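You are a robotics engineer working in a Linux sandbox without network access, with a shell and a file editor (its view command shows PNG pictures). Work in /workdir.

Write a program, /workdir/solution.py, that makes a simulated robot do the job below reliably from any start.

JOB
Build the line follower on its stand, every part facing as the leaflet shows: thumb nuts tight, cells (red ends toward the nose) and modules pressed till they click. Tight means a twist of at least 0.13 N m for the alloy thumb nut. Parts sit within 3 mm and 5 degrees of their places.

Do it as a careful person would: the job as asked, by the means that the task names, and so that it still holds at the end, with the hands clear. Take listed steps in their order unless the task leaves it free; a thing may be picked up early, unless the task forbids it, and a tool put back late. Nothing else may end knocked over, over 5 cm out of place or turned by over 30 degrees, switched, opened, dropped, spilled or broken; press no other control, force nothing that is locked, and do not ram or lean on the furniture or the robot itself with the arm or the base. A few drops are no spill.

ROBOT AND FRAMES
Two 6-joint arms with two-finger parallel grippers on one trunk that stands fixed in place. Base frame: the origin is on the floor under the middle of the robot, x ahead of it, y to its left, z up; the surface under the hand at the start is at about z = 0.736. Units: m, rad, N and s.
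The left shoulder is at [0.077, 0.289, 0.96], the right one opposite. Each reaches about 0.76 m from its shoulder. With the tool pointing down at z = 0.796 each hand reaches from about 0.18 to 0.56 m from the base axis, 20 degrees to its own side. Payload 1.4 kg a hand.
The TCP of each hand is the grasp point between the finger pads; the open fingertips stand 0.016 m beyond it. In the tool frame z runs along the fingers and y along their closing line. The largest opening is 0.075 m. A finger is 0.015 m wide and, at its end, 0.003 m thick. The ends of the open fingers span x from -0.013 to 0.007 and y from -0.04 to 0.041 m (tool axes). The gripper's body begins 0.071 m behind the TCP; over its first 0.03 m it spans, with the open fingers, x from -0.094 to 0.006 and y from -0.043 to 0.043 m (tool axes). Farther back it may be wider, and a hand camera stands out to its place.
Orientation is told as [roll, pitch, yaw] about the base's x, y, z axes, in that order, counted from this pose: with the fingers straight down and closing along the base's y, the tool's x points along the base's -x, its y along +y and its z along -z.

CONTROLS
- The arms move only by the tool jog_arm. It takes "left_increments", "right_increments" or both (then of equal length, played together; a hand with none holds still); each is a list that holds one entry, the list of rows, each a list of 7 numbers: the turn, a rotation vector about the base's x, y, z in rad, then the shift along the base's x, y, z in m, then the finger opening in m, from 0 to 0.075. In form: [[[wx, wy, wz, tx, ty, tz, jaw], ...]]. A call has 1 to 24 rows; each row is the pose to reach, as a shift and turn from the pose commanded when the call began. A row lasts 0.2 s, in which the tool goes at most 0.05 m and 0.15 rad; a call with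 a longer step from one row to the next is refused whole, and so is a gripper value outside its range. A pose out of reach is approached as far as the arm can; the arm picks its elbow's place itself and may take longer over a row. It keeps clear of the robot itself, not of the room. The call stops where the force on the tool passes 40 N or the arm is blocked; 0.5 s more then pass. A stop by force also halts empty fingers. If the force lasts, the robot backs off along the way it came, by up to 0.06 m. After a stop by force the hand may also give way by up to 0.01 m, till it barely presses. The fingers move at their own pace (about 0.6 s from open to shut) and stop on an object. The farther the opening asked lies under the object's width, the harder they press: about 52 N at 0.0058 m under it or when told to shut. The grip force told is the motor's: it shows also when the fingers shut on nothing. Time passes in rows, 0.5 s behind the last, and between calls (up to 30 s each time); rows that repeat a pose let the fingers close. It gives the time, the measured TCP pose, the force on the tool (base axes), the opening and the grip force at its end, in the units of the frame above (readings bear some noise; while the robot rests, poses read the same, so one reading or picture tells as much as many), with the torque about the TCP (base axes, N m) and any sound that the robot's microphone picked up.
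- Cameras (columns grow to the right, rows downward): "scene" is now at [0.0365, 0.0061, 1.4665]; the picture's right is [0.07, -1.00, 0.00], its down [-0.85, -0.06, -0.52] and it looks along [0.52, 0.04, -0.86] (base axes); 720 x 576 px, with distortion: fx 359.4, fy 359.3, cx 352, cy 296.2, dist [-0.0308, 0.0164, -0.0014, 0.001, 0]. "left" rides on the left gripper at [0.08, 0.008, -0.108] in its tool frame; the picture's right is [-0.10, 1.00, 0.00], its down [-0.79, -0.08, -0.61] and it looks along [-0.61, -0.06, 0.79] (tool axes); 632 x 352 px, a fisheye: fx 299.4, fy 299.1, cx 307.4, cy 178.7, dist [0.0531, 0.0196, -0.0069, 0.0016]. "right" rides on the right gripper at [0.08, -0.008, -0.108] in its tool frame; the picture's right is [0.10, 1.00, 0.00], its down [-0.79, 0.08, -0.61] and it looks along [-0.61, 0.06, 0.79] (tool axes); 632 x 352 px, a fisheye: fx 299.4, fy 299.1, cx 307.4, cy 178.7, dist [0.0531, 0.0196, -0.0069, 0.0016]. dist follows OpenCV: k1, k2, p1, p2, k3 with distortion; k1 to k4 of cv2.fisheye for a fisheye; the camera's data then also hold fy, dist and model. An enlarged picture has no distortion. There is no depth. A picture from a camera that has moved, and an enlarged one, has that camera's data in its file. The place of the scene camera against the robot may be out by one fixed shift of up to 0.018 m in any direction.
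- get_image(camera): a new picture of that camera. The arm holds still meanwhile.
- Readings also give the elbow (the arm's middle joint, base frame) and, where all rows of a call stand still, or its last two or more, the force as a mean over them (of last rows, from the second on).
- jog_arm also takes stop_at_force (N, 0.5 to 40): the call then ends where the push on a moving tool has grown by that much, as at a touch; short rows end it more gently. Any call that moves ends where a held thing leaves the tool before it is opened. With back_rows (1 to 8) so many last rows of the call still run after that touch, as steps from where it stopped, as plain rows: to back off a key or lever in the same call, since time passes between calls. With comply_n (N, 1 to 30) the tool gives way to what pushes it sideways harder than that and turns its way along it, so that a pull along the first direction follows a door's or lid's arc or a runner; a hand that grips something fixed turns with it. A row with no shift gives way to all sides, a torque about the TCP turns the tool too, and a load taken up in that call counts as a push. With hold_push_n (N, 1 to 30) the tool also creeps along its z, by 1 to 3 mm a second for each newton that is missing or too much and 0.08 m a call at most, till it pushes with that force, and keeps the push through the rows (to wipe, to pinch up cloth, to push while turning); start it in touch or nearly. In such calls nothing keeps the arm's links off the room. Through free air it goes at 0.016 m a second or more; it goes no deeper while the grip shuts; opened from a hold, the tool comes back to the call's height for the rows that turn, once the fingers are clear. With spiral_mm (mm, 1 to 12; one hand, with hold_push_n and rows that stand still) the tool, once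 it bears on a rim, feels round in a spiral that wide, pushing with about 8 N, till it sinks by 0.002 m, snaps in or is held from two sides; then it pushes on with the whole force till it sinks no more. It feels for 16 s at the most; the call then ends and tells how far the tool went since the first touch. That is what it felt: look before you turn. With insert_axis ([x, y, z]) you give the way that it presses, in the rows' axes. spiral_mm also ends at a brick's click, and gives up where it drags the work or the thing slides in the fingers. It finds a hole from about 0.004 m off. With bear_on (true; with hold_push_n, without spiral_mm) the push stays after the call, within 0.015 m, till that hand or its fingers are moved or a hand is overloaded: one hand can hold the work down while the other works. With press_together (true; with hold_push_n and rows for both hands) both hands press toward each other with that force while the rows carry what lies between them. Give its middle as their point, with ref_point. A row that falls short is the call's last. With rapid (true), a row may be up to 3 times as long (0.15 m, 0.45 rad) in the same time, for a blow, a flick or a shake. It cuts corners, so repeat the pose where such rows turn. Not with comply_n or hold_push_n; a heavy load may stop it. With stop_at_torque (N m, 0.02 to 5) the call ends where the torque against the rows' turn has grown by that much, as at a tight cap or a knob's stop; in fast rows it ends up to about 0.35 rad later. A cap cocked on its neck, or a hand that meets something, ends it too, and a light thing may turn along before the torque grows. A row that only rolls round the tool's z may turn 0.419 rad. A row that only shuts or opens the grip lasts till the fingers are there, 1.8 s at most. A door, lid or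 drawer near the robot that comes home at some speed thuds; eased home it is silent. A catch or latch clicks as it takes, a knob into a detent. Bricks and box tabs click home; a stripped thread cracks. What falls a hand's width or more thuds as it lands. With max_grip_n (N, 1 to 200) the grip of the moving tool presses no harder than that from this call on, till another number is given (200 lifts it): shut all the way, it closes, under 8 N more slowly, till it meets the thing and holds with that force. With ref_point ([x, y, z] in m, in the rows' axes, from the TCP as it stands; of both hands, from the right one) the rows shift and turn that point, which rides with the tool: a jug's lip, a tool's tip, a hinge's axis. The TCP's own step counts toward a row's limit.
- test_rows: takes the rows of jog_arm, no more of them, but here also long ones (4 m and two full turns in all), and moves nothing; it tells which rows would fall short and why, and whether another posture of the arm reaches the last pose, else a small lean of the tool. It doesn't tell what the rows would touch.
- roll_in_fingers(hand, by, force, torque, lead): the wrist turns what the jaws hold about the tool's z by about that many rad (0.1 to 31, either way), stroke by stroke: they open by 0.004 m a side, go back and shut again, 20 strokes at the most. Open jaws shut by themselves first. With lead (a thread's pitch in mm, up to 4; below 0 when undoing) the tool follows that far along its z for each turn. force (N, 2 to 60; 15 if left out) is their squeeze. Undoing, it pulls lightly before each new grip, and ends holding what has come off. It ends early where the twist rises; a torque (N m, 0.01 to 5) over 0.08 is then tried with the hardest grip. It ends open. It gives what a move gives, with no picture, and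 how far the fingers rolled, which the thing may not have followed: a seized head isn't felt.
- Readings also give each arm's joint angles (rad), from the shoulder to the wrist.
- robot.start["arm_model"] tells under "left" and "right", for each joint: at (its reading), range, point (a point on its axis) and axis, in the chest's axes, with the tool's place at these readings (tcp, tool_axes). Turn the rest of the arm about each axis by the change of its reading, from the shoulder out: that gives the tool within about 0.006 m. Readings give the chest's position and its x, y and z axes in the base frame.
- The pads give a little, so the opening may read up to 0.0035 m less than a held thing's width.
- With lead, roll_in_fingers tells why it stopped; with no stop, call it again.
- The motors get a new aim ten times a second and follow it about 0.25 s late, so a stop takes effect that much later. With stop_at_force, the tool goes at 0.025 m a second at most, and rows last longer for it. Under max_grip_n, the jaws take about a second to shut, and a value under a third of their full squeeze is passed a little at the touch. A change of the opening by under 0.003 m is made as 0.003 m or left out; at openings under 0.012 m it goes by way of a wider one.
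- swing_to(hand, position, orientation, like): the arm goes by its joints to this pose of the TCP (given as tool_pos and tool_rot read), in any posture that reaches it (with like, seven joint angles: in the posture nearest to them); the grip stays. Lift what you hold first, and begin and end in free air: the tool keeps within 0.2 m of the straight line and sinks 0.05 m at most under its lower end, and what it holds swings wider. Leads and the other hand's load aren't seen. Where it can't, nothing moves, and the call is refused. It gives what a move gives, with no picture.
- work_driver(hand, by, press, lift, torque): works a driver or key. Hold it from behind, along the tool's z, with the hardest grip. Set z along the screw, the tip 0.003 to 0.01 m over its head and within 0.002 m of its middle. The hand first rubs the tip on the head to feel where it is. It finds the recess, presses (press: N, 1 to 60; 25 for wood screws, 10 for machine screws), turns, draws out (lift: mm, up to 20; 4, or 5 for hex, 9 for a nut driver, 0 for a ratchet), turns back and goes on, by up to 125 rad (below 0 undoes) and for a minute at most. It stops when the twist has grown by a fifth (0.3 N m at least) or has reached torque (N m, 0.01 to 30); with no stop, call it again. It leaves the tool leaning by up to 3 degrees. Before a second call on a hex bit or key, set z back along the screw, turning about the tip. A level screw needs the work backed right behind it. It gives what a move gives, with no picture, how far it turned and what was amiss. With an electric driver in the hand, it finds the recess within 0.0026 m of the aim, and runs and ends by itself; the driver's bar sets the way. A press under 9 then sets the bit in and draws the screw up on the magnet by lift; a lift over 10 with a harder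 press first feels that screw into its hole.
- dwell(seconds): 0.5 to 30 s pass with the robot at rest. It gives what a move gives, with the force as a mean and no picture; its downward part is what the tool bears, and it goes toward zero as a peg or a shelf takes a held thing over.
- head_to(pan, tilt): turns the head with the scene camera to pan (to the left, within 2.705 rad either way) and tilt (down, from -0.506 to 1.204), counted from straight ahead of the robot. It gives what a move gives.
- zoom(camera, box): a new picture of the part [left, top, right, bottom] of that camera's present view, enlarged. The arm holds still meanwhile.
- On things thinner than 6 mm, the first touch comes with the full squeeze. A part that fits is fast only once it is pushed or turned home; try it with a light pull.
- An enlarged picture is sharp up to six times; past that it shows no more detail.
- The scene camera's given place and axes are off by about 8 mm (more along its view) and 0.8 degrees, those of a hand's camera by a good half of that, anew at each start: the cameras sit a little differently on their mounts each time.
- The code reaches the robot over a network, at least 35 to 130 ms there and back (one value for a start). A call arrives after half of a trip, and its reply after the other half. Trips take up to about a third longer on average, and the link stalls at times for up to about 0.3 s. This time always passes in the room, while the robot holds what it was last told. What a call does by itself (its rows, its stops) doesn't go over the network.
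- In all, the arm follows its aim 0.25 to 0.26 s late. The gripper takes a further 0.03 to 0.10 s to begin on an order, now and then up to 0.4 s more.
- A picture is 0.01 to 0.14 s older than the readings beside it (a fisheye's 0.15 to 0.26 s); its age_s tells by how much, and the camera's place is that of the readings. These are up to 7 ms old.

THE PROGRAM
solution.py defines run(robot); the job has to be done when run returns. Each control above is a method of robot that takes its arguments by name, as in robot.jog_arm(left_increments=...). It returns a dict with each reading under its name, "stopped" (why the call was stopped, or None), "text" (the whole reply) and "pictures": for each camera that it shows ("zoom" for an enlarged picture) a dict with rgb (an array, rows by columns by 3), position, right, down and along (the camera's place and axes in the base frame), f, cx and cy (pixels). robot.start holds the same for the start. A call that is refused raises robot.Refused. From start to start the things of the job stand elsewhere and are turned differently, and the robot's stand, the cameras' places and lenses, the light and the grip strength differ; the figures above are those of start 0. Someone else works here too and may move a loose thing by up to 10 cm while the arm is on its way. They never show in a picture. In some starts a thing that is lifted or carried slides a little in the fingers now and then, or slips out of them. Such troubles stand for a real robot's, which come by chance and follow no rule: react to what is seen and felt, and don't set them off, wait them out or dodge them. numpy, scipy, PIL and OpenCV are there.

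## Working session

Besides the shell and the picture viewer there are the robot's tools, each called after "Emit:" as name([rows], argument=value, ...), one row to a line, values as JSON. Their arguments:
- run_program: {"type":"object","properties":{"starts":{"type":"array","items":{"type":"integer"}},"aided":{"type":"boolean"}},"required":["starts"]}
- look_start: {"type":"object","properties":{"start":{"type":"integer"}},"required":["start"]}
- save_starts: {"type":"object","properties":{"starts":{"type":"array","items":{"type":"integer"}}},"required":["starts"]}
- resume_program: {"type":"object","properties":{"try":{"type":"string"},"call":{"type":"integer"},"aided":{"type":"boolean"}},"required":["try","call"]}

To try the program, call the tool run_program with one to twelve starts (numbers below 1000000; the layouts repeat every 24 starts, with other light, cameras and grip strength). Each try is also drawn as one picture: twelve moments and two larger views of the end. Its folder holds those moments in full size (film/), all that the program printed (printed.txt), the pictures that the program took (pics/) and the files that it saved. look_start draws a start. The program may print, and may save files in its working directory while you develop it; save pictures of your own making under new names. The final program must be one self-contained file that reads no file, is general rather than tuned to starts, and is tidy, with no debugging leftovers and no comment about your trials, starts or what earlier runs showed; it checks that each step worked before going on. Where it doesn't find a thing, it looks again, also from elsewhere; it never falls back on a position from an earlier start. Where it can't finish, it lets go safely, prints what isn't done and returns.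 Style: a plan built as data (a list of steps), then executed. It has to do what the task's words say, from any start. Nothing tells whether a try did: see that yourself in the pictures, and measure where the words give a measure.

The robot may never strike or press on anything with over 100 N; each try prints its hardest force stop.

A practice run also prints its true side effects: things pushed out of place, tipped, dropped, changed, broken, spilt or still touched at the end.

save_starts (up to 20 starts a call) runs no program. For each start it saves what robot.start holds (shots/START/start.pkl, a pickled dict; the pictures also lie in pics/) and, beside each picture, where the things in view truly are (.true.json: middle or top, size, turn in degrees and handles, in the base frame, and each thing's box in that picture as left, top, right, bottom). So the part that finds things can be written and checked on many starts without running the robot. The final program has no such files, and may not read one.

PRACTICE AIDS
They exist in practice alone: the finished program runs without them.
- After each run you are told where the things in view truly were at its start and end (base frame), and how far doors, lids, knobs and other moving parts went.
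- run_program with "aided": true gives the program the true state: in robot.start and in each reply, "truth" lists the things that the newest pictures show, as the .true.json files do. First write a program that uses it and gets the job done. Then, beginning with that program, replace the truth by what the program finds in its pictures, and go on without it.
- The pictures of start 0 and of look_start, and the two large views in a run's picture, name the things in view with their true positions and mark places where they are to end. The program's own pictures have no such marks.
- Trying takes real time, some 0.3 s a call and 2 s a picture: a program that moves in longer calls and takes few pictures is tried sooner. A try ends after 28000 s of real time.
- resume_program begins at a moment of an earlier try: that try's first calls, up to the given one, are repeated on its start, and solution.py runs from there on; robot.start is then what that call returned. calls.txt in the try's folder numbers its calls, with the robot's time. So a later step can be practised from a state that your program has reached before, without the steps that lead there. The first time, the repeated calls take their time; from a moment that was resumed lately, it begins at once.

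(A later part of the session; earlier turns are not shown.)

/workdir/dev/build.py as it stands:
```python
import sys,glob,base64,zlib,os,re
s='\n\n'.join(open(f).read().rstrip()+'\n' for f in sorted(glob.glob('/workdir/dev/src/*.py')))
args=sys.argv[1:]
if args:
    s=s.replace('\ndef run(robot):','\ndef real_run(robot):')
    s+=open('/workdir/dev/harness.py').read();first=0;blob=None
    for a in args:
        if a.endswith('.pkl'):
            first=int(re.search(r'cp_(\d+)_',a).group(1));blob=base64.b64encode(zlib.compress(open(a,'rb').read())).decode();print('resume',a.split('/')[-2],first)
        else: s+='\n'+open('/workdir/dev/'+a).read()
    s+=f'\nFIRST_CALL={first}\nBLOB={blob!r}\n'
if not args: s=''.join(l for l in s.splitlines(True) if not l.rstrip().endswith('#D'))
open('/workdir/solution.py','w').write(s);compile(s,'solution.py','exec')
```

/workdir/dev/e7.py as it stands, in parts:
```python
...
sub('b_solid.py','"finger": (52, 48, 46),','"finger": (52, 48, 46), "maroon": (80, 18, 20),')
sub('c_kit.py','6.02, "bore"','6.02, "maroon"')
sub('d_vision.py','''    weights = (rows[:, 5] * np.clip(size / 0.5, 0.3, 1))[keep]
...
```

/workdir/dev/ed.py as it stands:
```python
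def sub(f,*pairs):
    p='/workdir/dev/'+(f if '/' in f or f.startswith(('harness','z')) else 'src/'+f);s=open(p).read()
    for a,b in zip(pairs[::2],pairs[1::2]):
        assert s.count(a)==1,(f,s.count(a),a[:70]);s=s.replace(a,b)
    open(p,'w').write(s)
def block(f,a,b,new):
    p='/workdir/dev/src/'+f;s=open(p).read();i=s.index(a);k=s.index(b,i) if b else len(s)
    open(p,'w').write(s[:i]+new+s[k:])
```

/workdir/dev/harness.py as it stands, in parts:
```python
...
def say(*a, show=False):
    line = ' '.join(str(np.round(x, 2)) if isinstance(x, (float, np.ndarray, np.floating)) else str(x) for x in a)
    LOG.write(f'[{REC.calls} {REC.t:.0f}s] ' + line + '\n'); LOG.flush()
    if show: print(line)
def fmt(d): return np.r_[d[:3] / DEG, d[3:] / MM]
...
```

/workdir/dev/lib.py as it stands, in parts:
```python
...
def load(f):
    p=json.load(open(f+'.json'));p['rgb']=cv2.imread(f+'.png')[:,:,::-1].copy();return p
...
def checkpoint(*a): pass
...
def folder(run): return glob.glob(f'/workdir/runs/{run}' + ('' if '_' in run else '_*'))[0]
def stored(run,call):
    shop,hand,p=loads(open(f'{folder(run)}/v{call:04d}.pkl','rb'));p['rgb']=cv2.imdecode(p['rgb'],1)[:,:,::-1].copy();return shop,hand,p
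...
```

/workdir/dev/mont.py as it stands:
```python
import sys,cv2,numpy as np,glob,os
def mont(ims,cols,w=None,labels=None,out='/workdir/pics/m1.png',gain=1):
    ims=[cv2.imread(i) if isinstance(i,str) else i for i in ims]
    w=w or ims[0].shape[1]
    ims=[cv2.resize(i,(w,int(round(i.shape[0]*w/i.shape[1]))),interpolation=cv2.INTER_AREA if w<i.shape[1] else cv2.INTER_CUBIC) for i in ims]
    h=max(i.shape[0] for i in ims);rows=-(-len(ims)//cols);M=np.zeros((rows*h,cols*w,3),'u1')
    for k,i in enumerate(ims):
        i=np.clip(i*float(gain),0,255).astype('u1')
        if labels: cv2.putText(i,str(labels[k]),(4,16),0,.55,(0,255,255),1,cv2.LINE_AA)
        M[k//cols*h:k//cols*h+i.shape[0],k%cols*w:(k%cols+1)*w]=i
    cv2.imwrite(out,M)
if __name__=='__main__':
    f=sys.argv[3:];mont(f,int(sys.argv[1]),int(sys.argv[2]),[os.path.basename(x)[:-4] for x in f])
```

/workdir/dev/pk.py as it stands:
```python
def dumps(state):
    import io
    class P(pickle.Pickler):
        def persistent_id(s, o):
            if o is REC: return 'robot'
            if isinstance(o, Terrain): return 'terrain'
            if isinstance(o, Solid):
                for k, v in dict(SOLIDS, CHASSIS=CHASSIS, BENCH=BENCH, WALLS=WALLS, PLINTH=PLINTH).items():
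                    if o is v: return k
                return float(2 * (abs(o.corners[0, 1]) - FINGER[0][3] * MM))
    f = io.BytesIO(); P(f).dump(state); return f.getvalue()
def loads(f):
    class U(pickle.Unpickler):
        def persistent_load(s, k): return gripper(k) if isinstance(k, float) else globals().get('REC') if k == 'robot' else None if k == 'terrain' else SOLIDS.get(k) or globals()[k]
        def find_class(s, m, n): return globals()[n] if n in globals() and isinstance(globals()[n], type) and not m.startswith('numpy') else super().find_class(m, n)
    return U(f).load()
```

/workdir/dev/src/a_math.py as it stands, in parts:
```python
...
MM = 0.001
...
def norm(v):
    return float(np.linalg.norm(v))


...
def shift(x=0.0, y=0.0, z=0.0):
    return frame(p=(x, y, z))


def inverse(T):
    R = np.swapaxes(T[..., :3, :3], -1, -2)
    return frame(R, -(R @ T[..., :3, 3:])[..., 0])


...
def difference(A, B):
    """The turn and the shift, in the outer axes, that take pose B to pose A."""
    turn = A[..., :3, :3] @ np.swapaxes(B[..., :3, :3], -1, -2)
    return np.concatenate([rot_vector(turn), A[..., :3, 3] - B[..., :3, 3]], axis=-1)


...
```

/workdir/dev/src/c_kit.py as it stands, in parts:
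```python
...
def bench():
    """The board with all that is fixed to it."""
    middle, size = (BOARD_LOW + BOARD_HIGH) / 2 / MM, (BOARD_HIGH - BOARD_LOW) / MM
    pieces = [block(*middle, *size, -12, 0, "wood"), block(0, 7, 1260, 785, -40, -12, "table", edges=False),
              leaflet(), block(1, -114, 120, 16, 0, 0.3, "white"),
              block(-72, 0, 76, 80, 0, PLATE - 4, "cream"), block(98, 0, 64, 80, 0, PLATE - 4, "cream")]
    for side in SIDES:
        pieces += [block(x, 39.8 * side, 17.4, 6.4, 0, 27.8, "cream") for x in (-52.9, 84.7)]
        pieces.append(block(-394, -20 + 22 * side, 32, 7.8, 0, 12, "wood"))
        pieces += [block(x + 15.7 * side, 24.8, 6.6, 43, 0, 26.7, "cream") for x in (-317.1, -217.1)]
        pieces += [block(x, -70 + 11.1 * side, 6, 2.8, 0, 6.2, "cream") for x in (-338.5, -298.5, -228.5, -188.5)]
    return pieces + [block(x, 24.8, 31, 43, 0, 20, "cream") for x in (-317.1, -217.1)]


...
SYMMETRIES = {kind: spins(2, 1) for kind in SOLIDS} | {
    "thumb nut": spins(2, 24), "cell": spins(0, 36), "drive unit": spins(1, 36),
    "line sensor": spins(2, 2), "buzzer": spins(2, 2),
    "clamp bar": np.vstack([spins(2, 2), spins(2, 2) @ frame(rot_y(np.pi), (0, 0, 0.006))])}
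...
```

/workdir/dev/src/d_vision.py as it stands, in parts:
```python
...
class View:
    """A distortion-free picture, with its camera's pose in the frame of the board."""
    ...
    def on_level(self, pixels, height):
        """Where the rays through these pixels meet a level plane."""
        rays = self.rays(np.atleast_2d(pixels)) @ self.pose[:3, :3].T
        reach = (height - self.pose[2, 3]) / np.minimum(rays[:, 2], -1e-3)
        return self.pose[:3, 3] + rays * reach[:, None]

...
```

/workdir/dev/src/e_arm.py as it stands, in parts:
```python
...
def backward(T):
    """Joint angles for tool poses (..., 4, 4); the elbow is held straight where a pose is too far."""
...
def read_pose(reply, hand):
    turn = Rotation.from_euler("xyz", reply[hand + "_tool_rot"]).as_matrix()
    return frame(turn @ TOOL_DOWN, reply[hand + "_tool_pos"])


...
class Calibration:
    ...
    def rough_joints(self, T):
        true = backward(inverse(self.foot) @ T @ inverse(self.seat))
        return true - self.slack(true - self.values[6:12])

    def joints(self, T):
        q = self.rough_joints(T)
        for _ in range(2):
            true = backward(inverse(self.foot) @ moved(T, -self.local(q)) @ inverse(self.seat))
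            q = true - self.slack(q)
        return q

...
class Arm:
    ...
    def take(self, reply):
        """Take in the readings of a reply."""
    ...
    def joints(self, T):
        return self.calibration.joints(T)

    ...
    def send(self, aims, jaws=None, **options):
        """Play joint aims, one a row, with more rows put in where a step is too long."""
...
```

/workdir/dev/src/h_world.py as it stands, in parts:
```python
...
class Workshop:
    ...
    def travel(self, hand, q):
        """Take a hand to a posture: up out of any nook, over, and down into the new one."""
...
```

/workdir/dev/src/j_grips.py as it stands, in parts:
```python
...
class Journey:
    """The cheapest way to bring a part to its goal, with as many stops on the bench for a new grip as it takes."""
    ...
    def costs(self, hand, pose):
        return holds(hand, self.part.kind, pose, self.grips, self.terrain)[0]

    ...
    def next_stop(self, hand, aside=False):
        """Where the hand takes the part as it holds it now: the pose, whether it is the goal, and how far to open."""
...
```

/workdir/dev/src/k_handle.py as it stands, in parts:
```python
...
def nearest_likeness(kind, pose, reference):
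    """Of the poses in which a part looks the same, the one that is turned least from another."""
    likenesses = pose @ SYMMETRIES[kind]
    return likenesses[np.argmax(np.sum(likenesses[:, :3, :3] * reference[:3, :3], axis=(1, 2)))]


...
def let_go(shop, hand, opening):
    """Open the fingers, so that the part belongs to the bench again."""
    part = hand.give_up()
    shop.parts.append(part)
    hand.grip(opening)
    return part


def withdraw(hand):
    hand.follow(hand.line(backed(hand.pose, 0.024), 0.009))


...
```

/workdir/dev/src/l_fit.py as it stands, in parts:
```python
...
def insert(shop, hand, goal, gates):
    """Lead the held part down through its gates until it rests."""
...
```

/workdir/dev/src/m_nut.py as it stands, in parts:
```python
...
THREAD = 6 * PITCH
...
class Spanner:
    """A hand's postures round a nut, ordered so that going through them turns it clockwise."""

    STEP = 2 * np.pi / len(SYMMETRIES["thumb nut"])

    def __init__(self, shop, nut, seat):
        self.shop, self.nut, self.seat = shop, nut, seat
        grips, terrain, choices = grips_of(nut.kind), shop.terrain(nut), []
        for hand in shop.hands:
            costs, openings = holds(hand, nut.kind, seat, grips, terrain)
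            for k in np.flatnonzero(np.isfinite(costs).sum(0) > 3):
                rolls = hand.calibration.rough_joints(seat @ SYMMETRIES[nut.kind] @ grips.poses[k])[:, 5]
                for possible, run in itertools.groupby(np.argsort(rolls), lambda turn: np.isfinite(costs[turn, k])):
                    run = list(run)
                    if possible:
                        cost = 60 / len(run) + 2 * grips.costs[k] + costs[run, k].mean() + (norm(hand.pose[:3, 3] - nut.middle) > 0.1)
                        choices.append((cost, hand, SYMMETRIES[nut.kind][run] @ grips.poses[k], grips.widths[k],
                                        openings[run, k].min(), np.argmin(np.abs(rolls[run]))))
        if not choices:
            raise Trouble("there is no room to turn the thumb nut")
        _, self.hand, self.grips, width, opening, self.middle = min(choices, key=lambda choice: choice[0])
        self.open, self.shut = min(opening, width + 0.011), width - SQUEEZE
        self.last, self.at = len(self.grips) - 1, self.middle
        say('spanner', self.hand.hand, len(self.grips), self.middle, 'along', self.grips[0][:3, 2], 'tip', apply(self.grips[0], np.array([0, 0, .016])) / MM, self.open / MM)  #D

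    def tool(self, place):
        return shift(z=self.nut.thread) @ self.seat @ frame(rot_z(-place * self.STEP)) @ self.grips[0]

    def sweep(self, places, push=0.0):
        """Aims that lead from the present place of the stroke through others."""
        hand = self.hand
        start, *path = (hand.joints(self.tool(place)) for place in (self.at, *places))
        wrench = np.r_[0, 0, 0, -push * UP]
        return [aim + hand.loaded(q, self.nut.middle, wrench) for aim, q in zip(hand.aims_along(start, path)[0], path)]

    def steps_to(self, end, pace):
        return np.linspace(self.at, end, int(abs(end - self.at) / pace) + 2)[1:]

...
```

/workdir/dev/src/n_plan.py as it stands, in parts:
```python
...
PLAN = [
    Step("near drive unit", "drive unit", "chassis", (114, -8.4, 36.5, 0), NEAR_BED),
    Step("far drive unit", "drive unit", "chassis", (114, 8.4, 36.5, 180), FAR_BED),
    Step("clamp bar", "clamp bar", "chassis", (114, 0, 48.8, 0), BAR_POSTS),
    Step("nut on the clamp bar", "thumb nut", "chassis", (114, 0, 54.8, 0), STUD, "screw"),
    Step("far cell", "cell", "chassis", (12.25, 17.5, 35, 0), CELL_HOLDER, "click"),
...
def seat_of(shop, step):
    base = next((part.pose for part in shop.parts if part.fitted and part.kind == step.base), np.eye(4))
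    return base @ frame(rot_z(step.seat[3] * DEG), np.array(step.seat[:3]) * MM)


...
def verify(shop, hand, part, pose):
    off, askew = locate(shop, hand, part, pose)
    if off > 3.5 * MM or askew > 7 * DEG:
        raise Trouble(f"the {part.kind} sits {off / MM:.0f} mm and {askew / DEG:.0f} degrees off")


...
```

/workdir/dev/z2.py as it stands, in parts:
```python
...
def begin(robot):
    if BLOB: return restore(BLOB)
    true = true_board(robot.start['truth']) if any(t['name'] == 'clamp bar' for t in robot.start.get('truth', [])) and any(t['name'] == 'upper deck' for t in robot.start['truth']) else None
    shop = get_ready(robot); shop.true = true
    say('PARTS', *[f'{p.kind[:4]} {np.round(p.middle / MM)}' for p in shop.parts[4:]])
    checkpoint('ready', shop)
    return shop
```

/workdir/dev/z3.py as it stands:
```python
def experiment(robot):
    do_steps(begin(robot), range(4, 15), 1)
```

View /workdir/pics/m1.png

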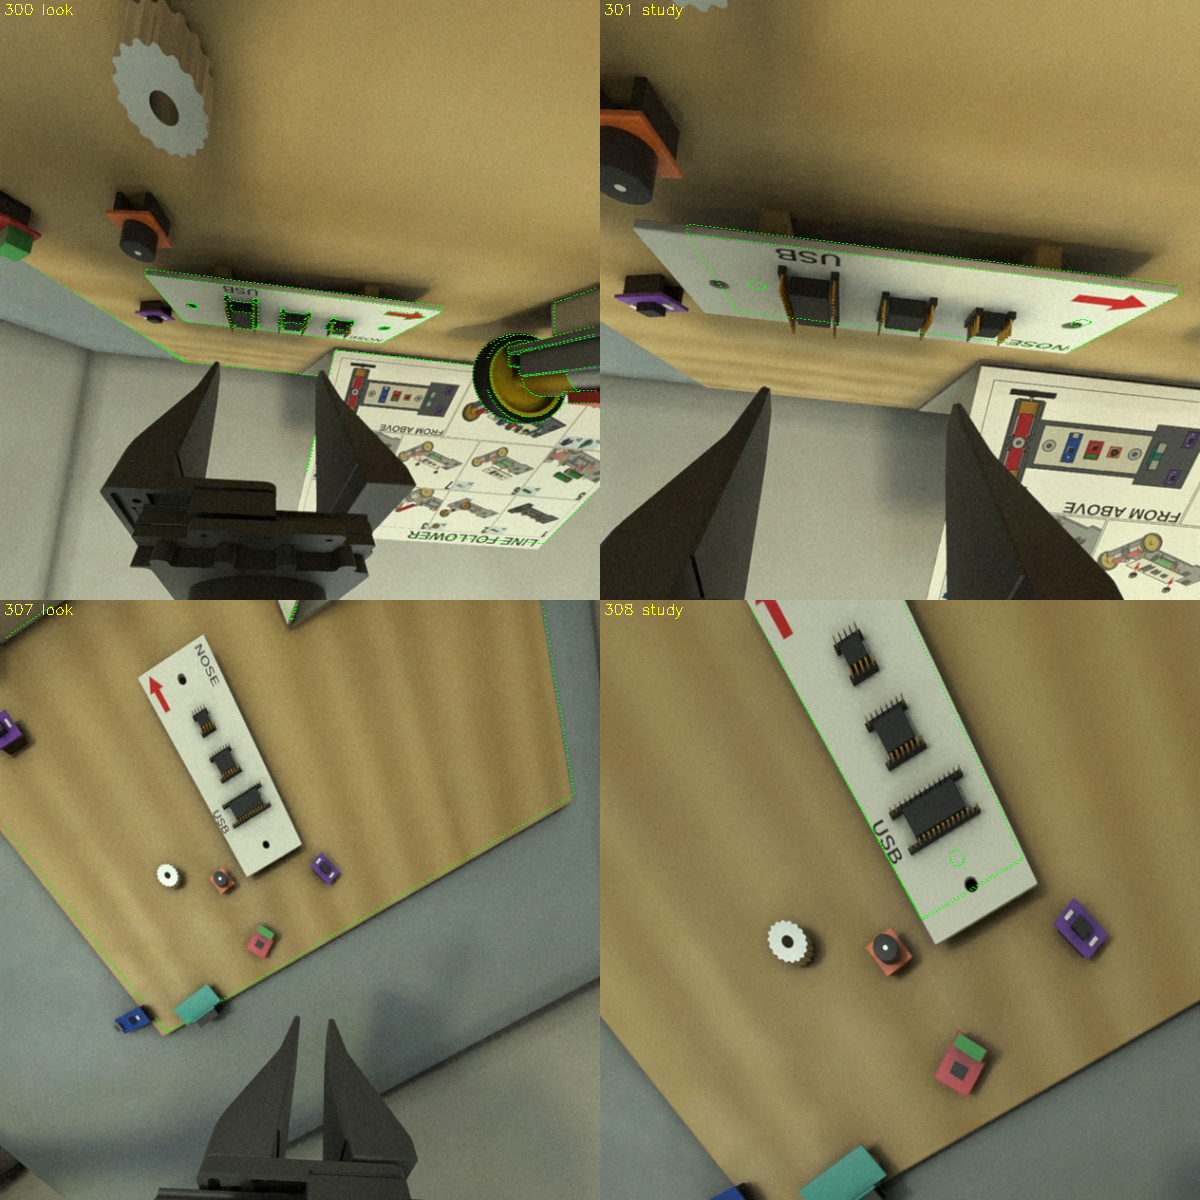

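```bash
cd /workdir/dev; cat src/g_sight.py
```

```text
# ----------------------------------------------------------------------------
# Noticing things on the bench and telling what they are
# ----------------------------------------------------------------------------

MAIN_COLOURS = {"drive unit": "yellow", "clamp bar": "red", "deck": "white", "cell": "green", "buzzer": "orange",
                "driver": "red", "controller": "blue", "range sensor": "teal", "line sensor": "purple"}


def within_reach(points):
    """Whether places belong to that part of the bench where things may lie."""
    x, y = np.abs(points[..., 0]), points[..., 1]
    return (x < 0.59) & (y > -0.35) & (y < np.where(x > 0.225, 0.29, 0.16))


class Novelty:
    """How a picture, at a coarser scale, differs from the known bodies in it."""

    def __init__(self, view, bodies, scale, window):
        self.view, self.scale = view, scale
        small = cv2.resize(view.smooth(0.3 * scale), None, fx=1 / scale, fy=1 / scale, interpolation=cv2.INTER_AREA)
        self.shape = small.shape[:2]
        self.pixels = (np.indices(self.shape)[::-1].transpose(1, 2, 0) + 0.5) * scale - 0.5
        depth, colour, owner, _ = trace(view, bodies, self.pixels.reshape(-1, 2))
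        self.points = apply(view.pose, view.rays(self.pixels.reshape(-1, 2)) * depth[:, None]).reshape(small.shape)
        self.depth, self.owner = depth.reshape(self.shape), owner.reshape(self.shape)
        self.expected = tones(colour ** 2, 110).reshape(small.shape)
        self.bare, change = np.zeros(self.shape, bool), tones(small, view.level) - self.expected
        lighting = np.zeros_like(change) + np.median(change[self.owner >= 0], axis=0)
        for level in (0, TABLE):
            flat = ((np.abs(self.points[..., 2] - level) < 0.1 * MM) & (self.owner == 0)).astype(np.uint8)
            inner = cv2.erode(flat, np.ones((3, 3))) > 0
            if inner.sum() > 60:
                self.bare |= inner
                lighting[flat > 0] = self.background(change, inner, window)[flat > 0]
        self.change = change - lighting
        self.surprise = self.oddness(self.change)

    @staticmethod
    def oddness(change):
        """Shadows make a surface darker, and hardly change its hue."""
        light = change[..., 0] / np.where(change[..., 0] > 0, 0.06, 0.16)
        return np.sqrt(light ** 2 + np.sum(change[..., 1:] ** 2, axis=-1) / (0.035 + 0.1 * np.abs(change[..., 0])) ** 2)

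    def background(self, change, mask, window):
        smooth = np.zeros_like(change) + np.median(change[mask], axis=0)
        for width, tolerance in ((2 * window, 6), (window, 3), (window, 2)):
            weight = (mask / (1 + (self.oddness(change - smooth) / tolerance) ** 4)).astype(np.float32)[..., None]
            blurred = cv2.GaussianBlur(np.dstack([(change - smooth) * weight, weight]), (0, 0), width)
            smooth += blurred[..., :3] / (blurred[..., 3:] + 0.02)
        return smooth

    def spots(self):
        """The middles of the patches on the bare bench that stand out, the plainest first."""
        odd = self.bare & (self.surprise > 2.2) & within_reach(self.points)
        odd = cv2.morphologyEx(odd.astype(np.uint8), cv2.MORPH_CLOSE, np.ones((3, 3)))
        count, labels = cv2.connectedComponents(odd)
        area = (self.depth * self.scale / self.view.f / MM) ** 2
        found = []
        for label in range(1, count):
            patch = labels == label
            weight = np.sum(area[patch] * np.minimum(self.surprise[patch], 6))
            floor = self.points[patch].mean(0)
            if weight > 150 and patch.sum() > 3 and norm(floor - self.view.pose[:3, 3]) < 0.45:
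                found.append((weight, self.view.on_level(self.pixels[patch].mean(0), floor[2] + 0.007)[0]))
        return sorted(found, key=lambda item: -item[0])

    def evidence(self, at, colours):
        """For places (rows, columns) of the picture, how much better some colours explain them than the bench does."""
        change = self.change[at]
        meant = tones(colours ** 2, 110) - self.expected[at]
        miss = (change - meant) / np.array([0.4, 0.14, 0.14])
        miss[..., 1:] /= 1 + 1.2 * np.linalg.norm(meant[..., 1:], axis=-1, keepdims=True)
        plain = np.where(self.bare[at], self.surprise[at], np.minimum(self.surprise[at] / 3, 2.5))
        return np.log((1 + np.minimum(plain, 8) ** 2 / 2) / (2 + np.minimum(np.sum(miss ** 2, axis=-1), 40)))

    def score(self, solid, pose, reach=0):
        """The evidence for a body at the best of its shifts by some pixels, its area (mm2), and that shift."""
        at = (self.view.project(apply(pose, solid.corners)) + 0.5) / self.scale
        low, high = (np.clip(end, 0, self.shape[::-1]).astype(int) for end in (at.min(0), at.max(0) + 1))
        places = np.mgrid[low[1]:high[1], low[0]:high[0]].reshape(2, -1)
        depth, colour, owner, _ = trace(self.view, [(solid, pose)], self.pixels[tuple(places)])
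        shown = (owner == 0) & (depth < self.depth[tuple(places)] + 0.004)
        if not shown.any():
            return -np.inf, 0.0, np.zeros(2)
        steps = np.mgrid[-reach:reach + 1, -reach:reach + 1].reshape(2, -1, 1)
        at = np.clip(places[:, None, shown] + steps, 0, np.array(self.shape)[:, None, None] - 1)
        totals = self.evidence(tuple(at), colour[shown]).sum(1)
        area = (depth[shown].mean() * self.scale / self.view.f / MM) ** 2
        return area * totals.max(), area * shown.sum(), steps[::-1, totals.argmax(), 0] * self.scale


@cache
def outer_points(kind):
    return skin(SOLIDS[kind], 0.005)


def lying(kind, R, place, terrain):
    """The pose of a part, turned so, that rests on the terrain with its middle over a place."""
    pose = frame(R, np.r_[place[:2], 0] - R @ SOLIDS[kind].middle)
    return shift(z=-terrain.clearance(apply(pose, outer_points(kind)))) @ pose


def on_sight_line(kind, R, view, pixel, terrain):
    """Likewise, with its middle seen at a pixel."""
    eye, points = view.pose[:3, 3], (outer_points(kind) - SOLIDS[kind].middle) @ R.T
    ray = (view.on_level(pixel, 0)[0] - eye) / -eye[2]
    low, high = TABLE, min(0.11, eye[2] - 0.02)
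    for count in (25, 25):
        heights = np.linspace(high, low, count)
        free = terrain.clearance(points + (eye + np.outer(heights - eye[2], ray))[:, None]) > 0
        last = count - 1 - np.argmax(free[::-1])
        high, low = heights[last], heights[min(last + 1, count - 1)]
    return frame(R, eye + (high - eye[2]) * ray - R @ SOLIDS[kind].middle)


def likely_turns(kind, place, terrain):
    """The turns in which a part may lie at a place; at a step it may lean down it."""
    ring = rot_z(np.arange(16) * np.pi / 8)[:, :, 0]
    heights = terrain.height(place + ring * 0.8 * norm(SOLIDS[kind].high - SOLIDS[kind].middle))
    leans = [np.eye(3)]
    if np.ptp(heights) > 0.004:
        uphill = unit((heights - heights.mean()) @ ring + 1e-9)
        leans += [rot(np.cross(uphill, UP) * angle * DEG) for angle in (13, 27, 40)]
    turns = []
    for R, _ in stances(kind):
        same = sum(norm(R @ S[:3, :3] @ R.T @ UP - UP) < 0.01 for S in SYMMETRIES[kind])
        turns += [lean @ rot_z(yaw) @ R for yaw in np.arange(0, 2 * np.pi / same - 0.01, 15 * DEG) for lean in leans]
    return turns


@dataclass
class Finding:
    kind: str
    pose: np.ndarray
    evidence: float
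    area: float
    match: float

    @property
    def worth(self):
        return self.evidence * (0.3 + self.match) if self.evidence > 0 else self.evidence

    @property
    def sound(self):
        return self.match > 0.45 and self.evidence > 0.25 * self.area


def examine(novelty, others, kind, pose, terrain):
    """Fit a part that lies on the terrain to a picture, beginning at a guess of its pose."""
    solid, view = SOLIDS[kind], novelty.view
    per_mm = view.f * MM / norm(pose[:3, 3] - view.pose[:3, 3])
    for reaches in ((max(2.4 * per_mm, 9), 7), (6, 3)):
        flat = np.ptp(terrain.height(apply(pose, outer_points(kind)))) < MM
        downs = [(S[:3, :3] @ R[2]) for R, _ in stances(kind) for S in SYMMETRIES[kind]]
        level = flat and np.max(downs @ pose[2, :3]) > np.cos(6 * DEG)
        prior = stiffness(np.array([0.15, 0.15, 8] if level else [5, 5, 8]) * DEG, np.array([3, 3, 0.15 if level else 0.4]) * MM)
        pose = on_sight_line(kind, pose[:3, :3], view, view.project(apply(pose, solid.middle)), terrain)
        fit = fit_edges([view], [(solid, pose)], others, apply(pose, solid.middle), prior, reaches, spacing=4)
        pose = fit.motion @ pose
    return Finding(kind, pose, *novelty.score(solid, pose)[:2], fit.match)


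def confirm(novelty, others, part, terrain):
    """Fit a part where it should be, and if need be from a little to each side."""
    findings = []
    for step in [np.zeros(3), *3.5 * MM * rot_z(np.arange(6) * np.pi / 3)[:, 0]]:
        findings.append(examine(novelty, others, part.kind, shift(*step) @ part.pose, terrain))
        if findings[-1].match > 0.65:
            break
    return max(findings, key=lambda found: found.match)


def strip_gap(view, pose, others):
    """How much lighter the middle of a buzzer's base looks than its corners, on its x faces and its y faces.

    The gap between its two strips shows on the y faces; a face that is not seen gives 0.
    """
    eye = apply(inverse(pose), view.pose[:3, 3]) - [0, 0, 0.004]
    tone = tones(view.smooth(1.2), view.level)[..., 0]
    contrasts = []
    for axis in (0, 1):
        points = np.zeros((3, 3, 4, 3))
        points[..., axis] = 6.5 * np.sign(eye[axis])
        points[..., 1 - axis] = np.add.outer([-5.4, 0, 5.4], [-0.4, 0, 0.4])[..., None]
        points[..., 2] = [1.2, 1.8, 2.4, 3]
        points = apply(pose, points.reshape(-1, 3) * MM)
        pixels = view.project(points)
        hidden = trace(view, others + [(SOLIDS["buzzer"], pose)], pixels)[0] < apply(inverse(view.pose), points)[:, 2] - 0.003
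        if abs(unit(eye)[axis]) < 0.4 or hidden.any() or not view.inside(pixels).all():
            contrasts.append(0.0)
        else:
            left, middle, right = cv2.remap(tone, pixels[None].astype(np.float32), None, cv2.INTER_LINEAR).reshape(3, -1).mean(1)
            contrasts.append(middle - min(left, right) + 1e-6)
    return contrasts


def identify(novelty, others, place, kinds, terrain):
    """What lies near a place in a close view: the findings, the best first."""
    view, guesses = novelty.view, []
    seen_at = np.linalg.norm(novelty.pixels - view.project(place), axis=2) * norm(place - view.pose[:3, 3]) / view.f
    for kind in kinds:
        solid = SOLIDS[kind]
        near = np.nonzero(seen_at < norm(solid.high - solid.middle) + 0.006)
        colours = np.array([COLOURS[piece.colour] for piece in solid.pieces], float)
        gains = novelty.evidence(near, np.vstack([colours, 0.6 * colours])[:, None]).max(0).clip(0)
        main = np.array(COLOURS[MAIN_COLOURS.get(kind, "steel")], float)
        if gains.sum() < 10 or kind in MAIN_COLOURS and novelty.evidence(near, 0.8 * main).clip(0).sum() < 0.1 * gains.sum():
            continue
        pixel = np.average(novelty.pixels[near], axis=0, weights=gains)
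        for R in likely_turns(kind, view.on_level(pixel, place[2])[0], terrain):
            pose = on_sight_line(kind, R, view, pixel, terrain)
            score, _, step = novelty.score(solid, pose, 2)
            guesses.append((score, kind, R, pixel + step))
    chosen = []
    for _, kind, R, pixel in sorted(guesses, key=lambda guess: -guess[0])[:40]:
        if len(chosen) < 8 and not any(kind == other[0] and norm(R - other[1]) < 0.45 for other in chosen):
            pixel = pixel + novelty.score(SOLIDS[kind], on_sight_line(kind, R, view, pixel, terrain), 3)[2]
            chosen.append((kind, R, on_sight_line(kind, R, view, pixel, terrain)))
    return sorted((examine(novelty, others, kind, pose, terrain) for kind, _, pose in chosen), key=lambda f: -f.worth)
```

```bash
cd /workdir/dev; cat > w0.py <<'E'
from v1 import *
E
cat v1.py; cat > w0.py <<'E'
from lib import *
shop,hand,p=stored('030',301);v=View(p,hand.camera)
for px in ((160,207),(190,210),(437,240),(461,243)): print(v.on_level(np.array(px)*632/600,0)/MM)
E
python w0.py
```

```text
from lib import *
def shot(run,call,tag):
    f=open(folder(run)+'/snaps.pkl','rb')
    while True:
        x=loads(f)
        if x[0]==call and x[1]==tag: break
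    shop,hand,p=stored(run,call);return View(p,x[2]),x[3],x[4],shop,hand
if __name__=='__main__':
    v,b,o,shop,hand=shot('027',307,'located')
    ims=[overlay(v,[(SOLIDS['cell'],shift(.01225,-.0175,.035))]+o[:-1],o[-1:],3,(220,90,420,290),spacing=2)]
    v,b,o,shop,hand=shot('027',249,'held')
    line=outline(v,b[-1:],[],3).pixels;c=line[line[:,1].argmin()]
    ims.append(overlay(v,b[-2:],[],3,(int(c[0])-100,int(c[1])-30,int(c[0])+100,int(c[1])+170),spacing=2))
    cv2.imwrite('/workdir/pics/m1.png',np.hstack(ims))
[[315.658  43.724   0.   ]]
[[307.109  43.324   0.   ]]
[[235.171  42.479   0.   ]]
[[227.961  42.435   0.   ]]
```

```bash
cd /workdir/dev; cat > p1.py <<'E'
from ed import *
sub('c_kit.py','''        pieces.append(block(-394, -20 + 22 * side, 32, 7.8, 0, 12, "wood"))
''','''        pieces += [block(-394, -20 + 22 * side, 32, 7.8, 0, 12, "wood"), block(271.2 + 40 * side, 65, 8, 44, 0, 12, "wood")]
''')
E
python p1.py; sed -i 's/range(4, 15)/range(6, 15)/' z3.py;  python build.py z2.py z3.py ../runs/030_start12/cp_0297_after5.pkl
```

```text
resume 030_start12 297
```

Emit:
resume_program(try="030_start12", call=297, aided=true)

```text
start 12: the program ran to its end; ended at 611 s after 70 calls; force stops 0; side effects: none; picture: runs/031_start12/film.png
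truly, at the start (base frame, m): drive unit middle [0.47, 0.47, 0.778], turned -82.0 degrees; drive unit middle [0.484, 0.371, 0.778], turned -82.0 degrees; clamp bar middle [0.422, 0.541, 0.761], turned -82.0 degrees; upper deck middle [0.598, -0.106, 0.762], turned -82.0 degrees; lithium cell middle [0.395, 0.635, 0.743], turned 73.0 degrees; line sensor middle [0.446, -0.031, 0.753], turned -82.0 degrees; lithium cell middle [0.587, 0.363, 0.755], turned 76.0 degrees; line sensor middle [0.651, -0.199, 0.753], turned -152.0 degrees; alloy thumb nut middle [0.594, 0.145, 0.752], turned -96.0 degrees; alloy thumb nut middle [0.513, -0.158, 0.752], turned -167.0 degrees; alloy thumb nut middle [0.367, -0.098, 0.74], turned -113.0 degrees; controller board middle [0.412, -0.262, 0.749], turned -88.0 degrees; driver module middle [0.569, -0.238, 0.755], turned -52.0 degrees; buzzer module middle [0.556, -0.177, 0.755], turned -75.0 degrees; range sensor middle [0.483, -0.277, 0.754], turned -78.0 degrees
truly, at the end (base frame, m): drive unit middle [0.553, 0.046, 0.782], turned 98.0 degrees; drive unit middle [0.471, 0.035, 0.782], turned -82.0 degrees; clamp bar middle [0.511, 0.041, 0.797], turned -81.0 degrees; upper deck middle [0.497, 0.143, 0.804], turned -81.0 degrees; line sensor middle [0.446, -0.031, 0.753], turned -82.0 degrees; lithium cell middle [0.48, 0.139, 0.781], turned -82.0 degrees; line sensor middle [0.651, -0.199, 0.753], turned -152.0 degrees; alloy thumb nut middle [0.489, 0.201, 0.813], turned -132.0 degrees; alloy thumb nut middle [0.513, -0.158, 0.752], turned -167.0 degrees; alloy thumb nut middle [0.512, 0.041, 0.806], turned 87.0 degrees; controller board middle [0.41, -0.263, 0.748], turned -85.0 degrees; driver module middle [0.569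, -0.238, 0.755], turned -52.0 degrees; buzzer module middle [0.556, -0.177, 0.755], turned -75.0 degrees; range sensor middle [0.483, -0.277, 0.754], turned -78.0 degrees; robot chassis middle [0.496, 0.154, 0.783], turned -82.0 degrees; robot board middle [0.61, 0.169, 0.754], turned -82.0 degrees
TROUBLE 7 the hand was stopped at the thumb nut: out of reach
calls 367 sim 611 real 139
```

```bash
cd /workdir/dev; ./L 031 170 | grep -v "nudge" | tail -70
```

```text
[297 510s] === STEP 6 upper deck
[297 510s] start deck 6.84 right width 48.7 64.7 along [0. 0.71 -0.71] tip [13.5 5.3 5.96] 1
[298 514s] travel left 12 to [-228.44 -238.47 338.5] miss [-0.54 0.19 0.23 -0.46 -2.69 1.01] None
[299 518s] travel right 15 to [286.32 62.78 65.51] miss [1.63 -0.93 0.17 1.62 3.79 6.23] None
[300 518s] look 0.71 411 [0.31 -0.31 -0.21 -6.37 5.04 -5.86]
[301 518s] study [271.2 65. 16.49] [('deck', 0, 5990, 3872, 0.65), ('deck', 0, 5990, 3872, 0.65)]
[301 518s] found off by [-0.04 0.13 0.14 0.11 0.59 -0.27]
[302 521s] at grip [1.43 -0.53 0.06 -0.16 3.13 5.]
[306 525s] settled [0.99 -0.37 0.23 -0.12 1.24 1.26] [-0.6 -0.73 -0.21]
[307 527s] gripped 47.4 of 48.7 57.3
[309 528s] look 0.58 64 [0.24 -0.17 -0.1 -0.49 1.28 -0.24]
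[309 528s] held 0.62 [-0.09 0.22 0.36 0.29 -0.07 0.12]
[309 528s] stop 1.04 True [12. 0. 58.49] tilt 0.0 along [0. 0.72 -0.69] 64.7
[310 532s] travel right 9 to [27.27 -8.31 100.16] miss [0.19 -2.24 0.23 1.86 -3.75 -4.09] None
[311 532s] look 0.71 772 [0.29 0.36 0.51 -1.8 5.37 1.26]
[311 532s] held 0.64 [-0.04 0.1 -0.08 -0.03 -0.01 0.04]
[313 534s] look 0.67 702 [0.14 -0. -0.04 0.34 -0.66 1.67]
[313 534s] held 0.67 [-0.02 -0.04 -0.01 -0.02 0.04 0.06]
[313 534s] line up [-0.94 0.34 -0.15 -0.11 -1.26 -4.46] [-1.34 0.49 -0.51 -2.04 -1.15 -2.23]
[321 544s] lined [-0.48 -0.88 -1.21 -3.15 1.08 0.55]
[322 546s] dipped [1.16 0.02 0.4 1.33 3.73 15.03] gate 14 [8.12 -8.59 4.36]
[323 546s] look 0.63 644 [-0.05 -0.02 0.02 -0.17 -1.2 -1.11]
[323 546s] held 0.7 [-0.02 0.3 0.04 0.01 -0. 0.02]
[323 546s] seen [0.77 -0.07 0.48 1.3 2.4 13.94]
[327 550s] look 0.64 666 [0.12 -0.06 0.06 0.05 0.33 1.51]
[327 550s] held 0.69 [-0.03 0.04 -0. 0.02 -0.02 -0.01]
[327 550s] line up [-0.6 -0.23 -0.48 -1.18 -1.3 1.11] [-0.85 -0.32 -1.6 -2.51 -3.76 0.55]
[335 560s] lined [-2.39 1.32 0.13 -2.58 -1.22 -0.5]
[336 562s] dipped [1.09 -1.51 0.55 0.54 -0.15 5.77] gate 14 [2.95 -2.83 1.38]
[337 564s] down [0.32 -0.54 0.63 -0.92 -0.09 1.98] [7.08 -8.03 0.95]
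[340 566s] look 0.56 456 [-0.05 -0.02 -0.13 0.59 1. -0.8]
[340 566s] located deck 0.71 [-0.49 0.04 0.36 -0.79 0.79 -0.18]
[340 566s] TRUTH deck [10.8 0.3 58.5] y0 t0 chass [-0.4 -0.1 37.5] y0 t0
[340 566s] done 6 56 s 43 calls
[340 566s] === STEP 7 front nut on the deck
[340 566s] start thumb nut 2.16 left width 17.8 33.8 along [0.1 0.33 -0.94] tip [0.2 0.74 2.46] 1
[341 572s] travel right 18 to [470.36 -336.68 364.44] miss [0.46 -1.27 1.15 -1.12 -1. 4.42] None
[342 576s] travel left 15 to [23.82 91.45 48.18] miss [0.34 0.05 0.01 3.05 -0.22 0.47] None
[343 576s] look 0.76 631 [-0.02 -0.23 -0.05 -0.52 -0.04 0.18]
[344 576s] study [22.09 96.18 6.22] [('thum', 0, 368, 277, 0.91), ('thum', 0, 368, 277, 0.91)]
[344 576s] found off by [-0.01 0.01 0.11 -0.26 -0.3 -0.02]
[345 578s] at grip [0.16 -0.1 -0.07 1.5 -0.97 0.35]
[346 579s] settled [0.11 -0.1 0.2 -0.99 -0.14 -0.1] [0.4 0.05 -1.3]
[347 580s] gripped 16.8 of 17.8 40.3
[349 582s] look 0.82 151 [-0.18 0.16 0.13 -0.71 -0.39 0.12]
[349 582s] held 0.98 [0.04 0.25 -0.02 -0.29 0.03 -0.02]
[349 582s] stop 0.59 True [-48. 0. 63.] tilt 0.0 along [-0. 0.35 -0.94] 33.8
[350 584s] travel left 6 to [-48.37 -6.32 99.06] miss [-0.17 0.1 -0.04 -0.41 -0.74 -1.73] None
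[351 584s] look 0.71 747 [-0.08 -0.13 0.01 0.34 0.4 0.46]
[351 584s] held 0.97 [0.01 -0.04 -0.01 -0.07 0.03 0.01]
[353 586s] look 0.69 572 [0.02 0.02 0.01 0.01 0.07 0.15]
[353 586s] held 0.89 [-0.03 -0.04 0.02 0.06 -0.03 -0.]
[353 586s] line up [-0.08 -0.01 -0. -0.19 -1.29 0.85] [-0.04 -0.01 -0. -0.76 -3.89 0.42]
[355 589s] lined [0.14 -0.32 0.81 0.19 -0.61 0.46]
[356 591s] dipped [-0.31 0.13 -1.1 -0.16 -0.9 0.39] gate 6.5 [-0.15 1.02 3.7]
[356 591s] down [-0.31 0.13 -1.1 -0.16 -0.9 0.39] [-0.15 1.02 3.7]
[359 593s] look 0.67 614 [-0.2 -0.27 -0.41 -0.52 0.54 0.36]
[359 593s] located thumb nut 0.82 [-0.01 0.18 -1.03 -0.47 -0.68 1.27]
[359 593s] spanner left 16 8 along [0. 0. -1.] tip [1. -0. 2.5] 28.8
[360 596s] travel left 5 to [-47.97 -0.49 100.57] miss [0.3 -0.1 0.26 0.53 0.37 0.27] None
[361 596s] look 0.7 690 [-0.39 -0.04 -0.1 -0.49 1.07 0.13]
[363 603s] stroke 14.62 4.31 gap 16.6 twist 0.05 [-6.01 4.09 -0.01]
[364 608s] stroke 14.62 3.83 gap 16.6 twist 0.03 [-6.28 4.17 0.03]
[365 610s] SOUND out of reach
[366 610s] TROUBLE 7 the hand was stopped at the thumb nut: out of reach
```

```bash
cd /workdir/dev; cat > w0.py <<'E'
from lib import *
L=pickle.load(open(folder('031')+'/log.pkl','rb'))
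stand=shift(.06,.3,.96)
for i in range(362,368):
    n,k,e,_=L[i-297]
    q=backward(inverse(stand)@read_pose(e,'left'))
    print(i,n,e['time'],len(k.get('left_increments',[[]])[0]),q,e['left_ft_force'],e['left_finger_gap'])
    if i in(365,): print(e['text'][:700]);print(np.array(k['left_increments'][0]))
E
python w0.py
```

```text
362 jog_arm 598.2 5 [-0.263  0.921 -0.481  1.103 -0.052  0.098] [-1.0, -0.2, 2.7] 0.0288
363 jog_arm 602.6 18 [-0.329  0.698 -0.073  0.916 -0.056  1.772] [6.6, -0.4, 0.0] 0.0166
364 jog_arm 608.2 23 [-0.331  0.7   -0.072  0.915 -0.063  1.77 ] [6.4, -2.7, -0.6] 0.0166
365 jog_arm 609.6 23 [-0.331  0.695 -0.064  0.911 -0.065  1.818] [-1.9, 0.4, -1.0] 0.0288
time: 609.6
left_tool_pos: [0.4934, 0.2076, 0.8298]
left_tool_rot: [0.012, 0.07, -2.147]
left_ft_force: [-1.9, 0.4, -1.0]
left_wrist_torque: [0.03, -0.02, -0.05]
left_finger_gap: 0.0288
left_grasp_force: 0.2
left_joint angles: [0.332, 0.695, 0.0, 1.508, 0.909, 1.635, -1.817]
left_elbow: [0.239, 0.2391, 1.163]
left hand out of reach, approached as far as the arm can: row 1 (row 1: the arm can't take that pose from this posture; short by 0.0 m and 0.07 rad)
right_tool_pos: [0.2302, -0.3524, 1.0907]
right_tool_rot: [-0.014, -0.485, -0.269]
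right_ft_force: [1.5, 2.3, 2.4]
right_wrist_torque: [-0.02, -0.06, -0.05]
right_finger_gap: 0.0644
right_grasp_force: 0.2
right_joint angles: [-0.29, -0.51, 
[[ 0.     0.     0.     0.     0.     0.     0.029]
 [ 0.004  0.002  0.243 -0.    -0.002 -0.005  0.029]
 [ 0.01  -0.     0.485 -0.003 -0.006 -0.01   0.029]
 [ 0.001 -0.018  0.887 -0.002  0.001 -0.01   0.029]
 [-0.006 -0.041  1.269 -0.002  0.001 -0.011  0.029]
 [-0.019 -0.063  1.652 -0.003  0.    -0.012  0.029]
 [-0.033 -0.076  2.035 -0.003 -0.002 -0.013  0.029]
 [-0.108 -0.082  2.416  0.003 -0.005  0.002  0.029]
 [-0.119 -0.103  2.798  0.004 -0.004  0.001  0.029]
 [ 0.129  0.116 -3.093  0.004 -0.003  0.001  0.029]
 [ 0.111  0.097 -2.712  0.005 -0.002  0.     0.029]
 [ 0.095  0.078 -2.349  0.003 -0.01   0.     0.029]
 [ 0.095  0.078 -2.349  0.003 -0.01   0.     0.01 ]
 [ 0.044  0.141 -2.747 -0.001  0.001 -0.019  0.01 ]
 [-0.047 -0.14   3.117 -0.003 -0.008 -0.019  0.01 ]
 [-0.039 -0.107  2.726 -0.004 -0.009 -0.019  0.01 ]
 [-0.032 -0.087  2.334 -0.005 -0.009 -0.018  0.01 ]
 [-0.024 -0.076  1.943 -0.005 -0.008 -0.017  0.01 ]
 [-0.074 -0.056  1.551 -0.002 -0.012 -0.001  0.01 ]
 [-0.057 -0.04   1.158 -0.002 -0.012 -0.001  0.01 ]
 [-0.039 -0.028  0.765 -0.002 -0.011 -0.     0.01 ]
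 [-0.019 -0.015  0.373 -0.002 -0.009 -0.     0.01 ]
 [-0.    -0.    -0.     0.    -0.    -0.     0.01 ]]
366 swing_to 610.3 0 [-0.33   0.694 -0.062  0.908 -0.064  1.818] [-0.4, -0.4, -0.2] 0.0288
367 jog_arm 611.3 2 [-0.329  0.695 -0.063  0.91  -0.065  1.819] [-1.6, 0.4, -0.9] 0.0368
```

```bash
cd /workdir/dev; cat > p1.py <<'E'
from ed import *
sub('m_nut.py','''                rolls = hand.calibration.rough_joints(seat @ SYMMETRIES[nut.kind] @ grips.poses[k])[:, 5]
''','''                q = hand.calibration.rough_joints(seat @ SYMMETRIES[nut.kind] @ grips.poses[k])
''','np.argsort(rolls)','np.argsort(q[:, 5])','np.abs(rolls[run])','np.abs(q[run, 5])',
'''                        cost = 60 / len(run) + 2 * grips.costs[k] + costs[run, k].mean() + (norm(hand.pose[:3, 3] - nut.middle) > 0.1)
''','''                        cost = ((60 + 120 * np.ptp(q[run, :3], axis=0).sum()) / len(run) + 2 * grips.costs[k] + costs[run, k].mean()
                                + (norm(hand.pose[:3, 3] - nut.middle) > 0.1))
''','''ordered so that going through them turns it clockwise."""''','''ordered so that going through them turns it clockwise.

    A slight lean is best, as the wrist can then make the strokes while the arm stays nearly still.
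    """''')
E
python p1.py; cat > z4.py <<'E'
def experiment(robot):
    shop = begin(robot); step = PLAN[7]; seat = seat_of(shop, step); hand = shop.hands[0]
    pose = shift(z=THREAD) @ nearest_likeness('thumb nut', seat, hand.load); hand.held.thread = THREAD
    pose, _, opening = Journey(shop, hand.held, seat).next_stop(hand); pose = shift(z=THREAD) @ pose
    insert(shop, hand, pose, step.gates); part = let_go(shop, hand, opening); withdraw(hand); verify(shop, hand, part, pose); part.fitted = step.name
    checkpoint('onstud', shop)
    s = Spanner(shop, part, seat); part.thread = 0.035; hand = s.hand
    shop.travel(hand, hand.joints(s.tool(s.at)))
    for end in (0, s.last, 0, s.last / 2, s.last, s.last / 2):
        aims = s.sweep(s.steps_to(end, 1.55)); s.at = end
        hand.send(aims, rapid=True); m = hand.motors; e0 = fmt(difference(hand.pose, s.tool(end)))
        r = robot.get_image(camera='scene'); m1 = backward(inverse(hand.stand) @ read_pose(r, hand.hand)) if 'left_tool_pos' in r else m
        hand.take(robot.dwell(seconds=0.8))
        say('tail', end, 'v', (aims[-1] - aims[-2]) * 5e3, 'left', (hand.motors - m) * 1e3, (hand.motors - m1) * 1e3, r.get('time'), 'short', (hand.aim - hand.motors) * 1e3, e0, fmt(difference(hand.pose, s.tool(end))))
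E
ls ../runs/031_start12/cp*; python build.py z2.py z4.py ../runs/031_start12/cp_0349_held.pkl
```

```text
../runs/031_start12/cp_0309_held.pkl
../runs/031_start12/cp_0340_after6.pkl
../runs/031_start12/cp_0349_held.pkl
resume 031_start12 349
```

Emit:
resume_program(try="031_start12", call=349, aided=true)

```text
start 12: the program ran to its end; ended at 616 s after 28 calls; force stops 0; side effects: none; picture: runs/032_start12/film.png
truly, at the start (base frame, m): drive unit middle [0.47, 0.47, 0.778], turned -82.0 degrees; drive unit middle [0.484, 0.371, 0.778], turned -82.0 degrees; clamp bar middle [0.422, 0.541, 0.761], turned -82.0 degrees; upper deck middle [0.598, -0.106, 0.762], turned -82.0 degrees; lithium cell middle [0.395, 0.635, 0.743], turned 73.0 degrees; line sensor middle [0.446, -0.031, 0.753], turned -82.0 degrees; lithium cell middle [0.587, 0.363, 0.755], turned 76.0 degrees; line sensor middle [0.651, -0.199, 0.753], turned -152.0 degrees; alloy thumb nut middle [0.594, 0.145, 0.752], turned -96.0 degrees; alloy thumb nut middle [0.513, -0.158, 0.752], turned -167.0 degrees; alloy thumb nut middle [0.367, -0.098, 0.74], turned -113.0 degrees; controller board middle [0.412, -0.262, 0.749], turned -88.0 degrees; driver module middle [0.569, -0.238, 0.755], turned -52.0 degrees; buzzer module middle [0.556, -0.177, 0.755], turned -75.0 degrees; range sensor middle [0.483, -0.277, 0.754], turned -78.0 degrees
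truly, at the end (base frame, m): drive unit middle [0.553, 0.046, 0.782], turned 98.0 degrees; drive unit middle [0.471, 0.035, 0.782], turned -82.0 degrees; clamp bar middle [0.511, 0.041, 0.797], turned -82.0 degrees; upper deck middle [0.498, 0.143, 0.804], turned -82.0 degrees; lithium cell middle [0.515, 0.144, 0.781], turned -82.0 degrees; line sensor middle [0.446, -0.031, 0.753], turned -82.0 degrees; lithium cell middle [0.48, 0.14, 0.781], turned -82.0 degrees; line sensor middle [0.651, -0.199, 0.753], turned -152.0 degrees; alloy thumb nut middle [0.489, 0.201, 0.814], turned -79.0 degrees; alloy thumb nut middle [0.513, -0.158, 0.752], turned -167.0 degrees; alloy thumb nut middle [0.512, 0.041, 0.806], turned 87.0 degrees; controller board middle [0.41, -0.263, 0.748], turned -85.0 degrees; driver module middle [0.569, -0.238, 0.755], turned -52.0 degrees; buzzer module middle [0.556, -0.177, 0.755], turned -75.0 degrees; range sensor middle [0.483, -0.277, 0.754], turned -78.0 degrees; robot chassis middle [0.496, 0.154, 0.783], turned -82.0 degrees
calls 377 sim 616 real 30
```

```bash
cd /workdir/dev; ./L 032 400 | grep "tail\|spanner\|dipped\|lined"
```

```text
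[354 588s] lined [0.33 -0.17 0.49 -0.61 0.7 0.18]
[355 590s] dipped [-0.59 0.14 -1.04 -0.1 -0.78 0.42] gate 6.5 [0.5 1.34 4.8]
[358 592s] spanner left 16 8 along [-0.17 0. -0.98] tip [0.12 -0. 2.4] 27.8
[362 598s] tail 0 v [-101.12 17.27 -26.08 318.21 162.74 -1775.41] left [-0.06 1.46 -1.54 15.22 1.4 -78.18] [-0.06 1.46 -1.54 15.22 1.4 -78.18] None short [-8.06 21.7 -17.45 7.04 8.02 -11.64] [-0.21 -0.3 -4.91 2.38 -2.43 1.4] [-0.25 -0.03 -0.31 1.37 -2.22 1.15]
[365 602s] tail 15 v [107.18 21.33 -32.02 360.35 -185.67 2005.54] left [0.01 0.08 0.14 7.01 -5.09 43.72] [0.01 0.08 0.14 7.01 -5.09 43.72] None short [5.35 21.18 -13.89 6.98 -7.89 11.46] [0. 0.14 3.04 -3.56 0.74 1.89] [0.02 0.2 0.47 -3.5 0.73 1.87]
[368 606s] tail 0 v [-100.74 19.43 -29.73 358.61 161.83 -1996.53] left [-0.19 1.51 -2.02 15.46 0.68 -93.48] [-0.19 1.51 -2.02 15.46 0.68 -93.48] None short [-5.96 18.56 -12.43 4.8 6.17 -7.69] [-0.4 -0.43 -5.68 3.77 -2.89 1.23] [-0.28 -0.16 -0.19 2.83 -1.9 1.07]
[371 609s] tail 7.5 v [-44.91 57.89 3.32 -60.47 337.59 1893.84] left [-0.39 0.58 -0.31 -4.16 14.76 81.64] [-0.39 0.58 -0.31 -4.16 14.76 81.64] None short [-3.6 -16.04 3.28 -5.46 9.14 13.39] [-0.45 0.13 4.97 1.37 -3.41 -3.13] [-0.26 0.03 0.01 0.85 -2.15 -3.34]
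[374 612s] tail 15 v [107.18 21.33 -32.02 360.35 -185.67 2005.54] left [0.18 0.4 -0.32 14.34 -5.57 88.15] [0.18 0.4 -0.32 14.34 -5.57 88.15] None short [8.79 20.37 -12.98 6.98 -5.75 11.17] [0.1 0.36 5.41 -2.9 0.59 1.8] [0.08 0.31 0.23 -2.25 0.5 1.76]
[377 616s] tail 7.5 v [44.64 73.07 -6.89 -75.44 -330.56 -1894.06] left [0.85 -0.21 5.26 -8.2 -2.41 -39.72] [0.85 -0.21 5.26 -8.2 -2.41 -39.72] None short [6.59 -5.88 4.41 -4.93 -10.83 -9.57] [-0.3 0.34 -2.38 -1.27 -0.91 -2.66] [-0.23 0.03 0.01 -0.22 -0.91 -3.89]
```

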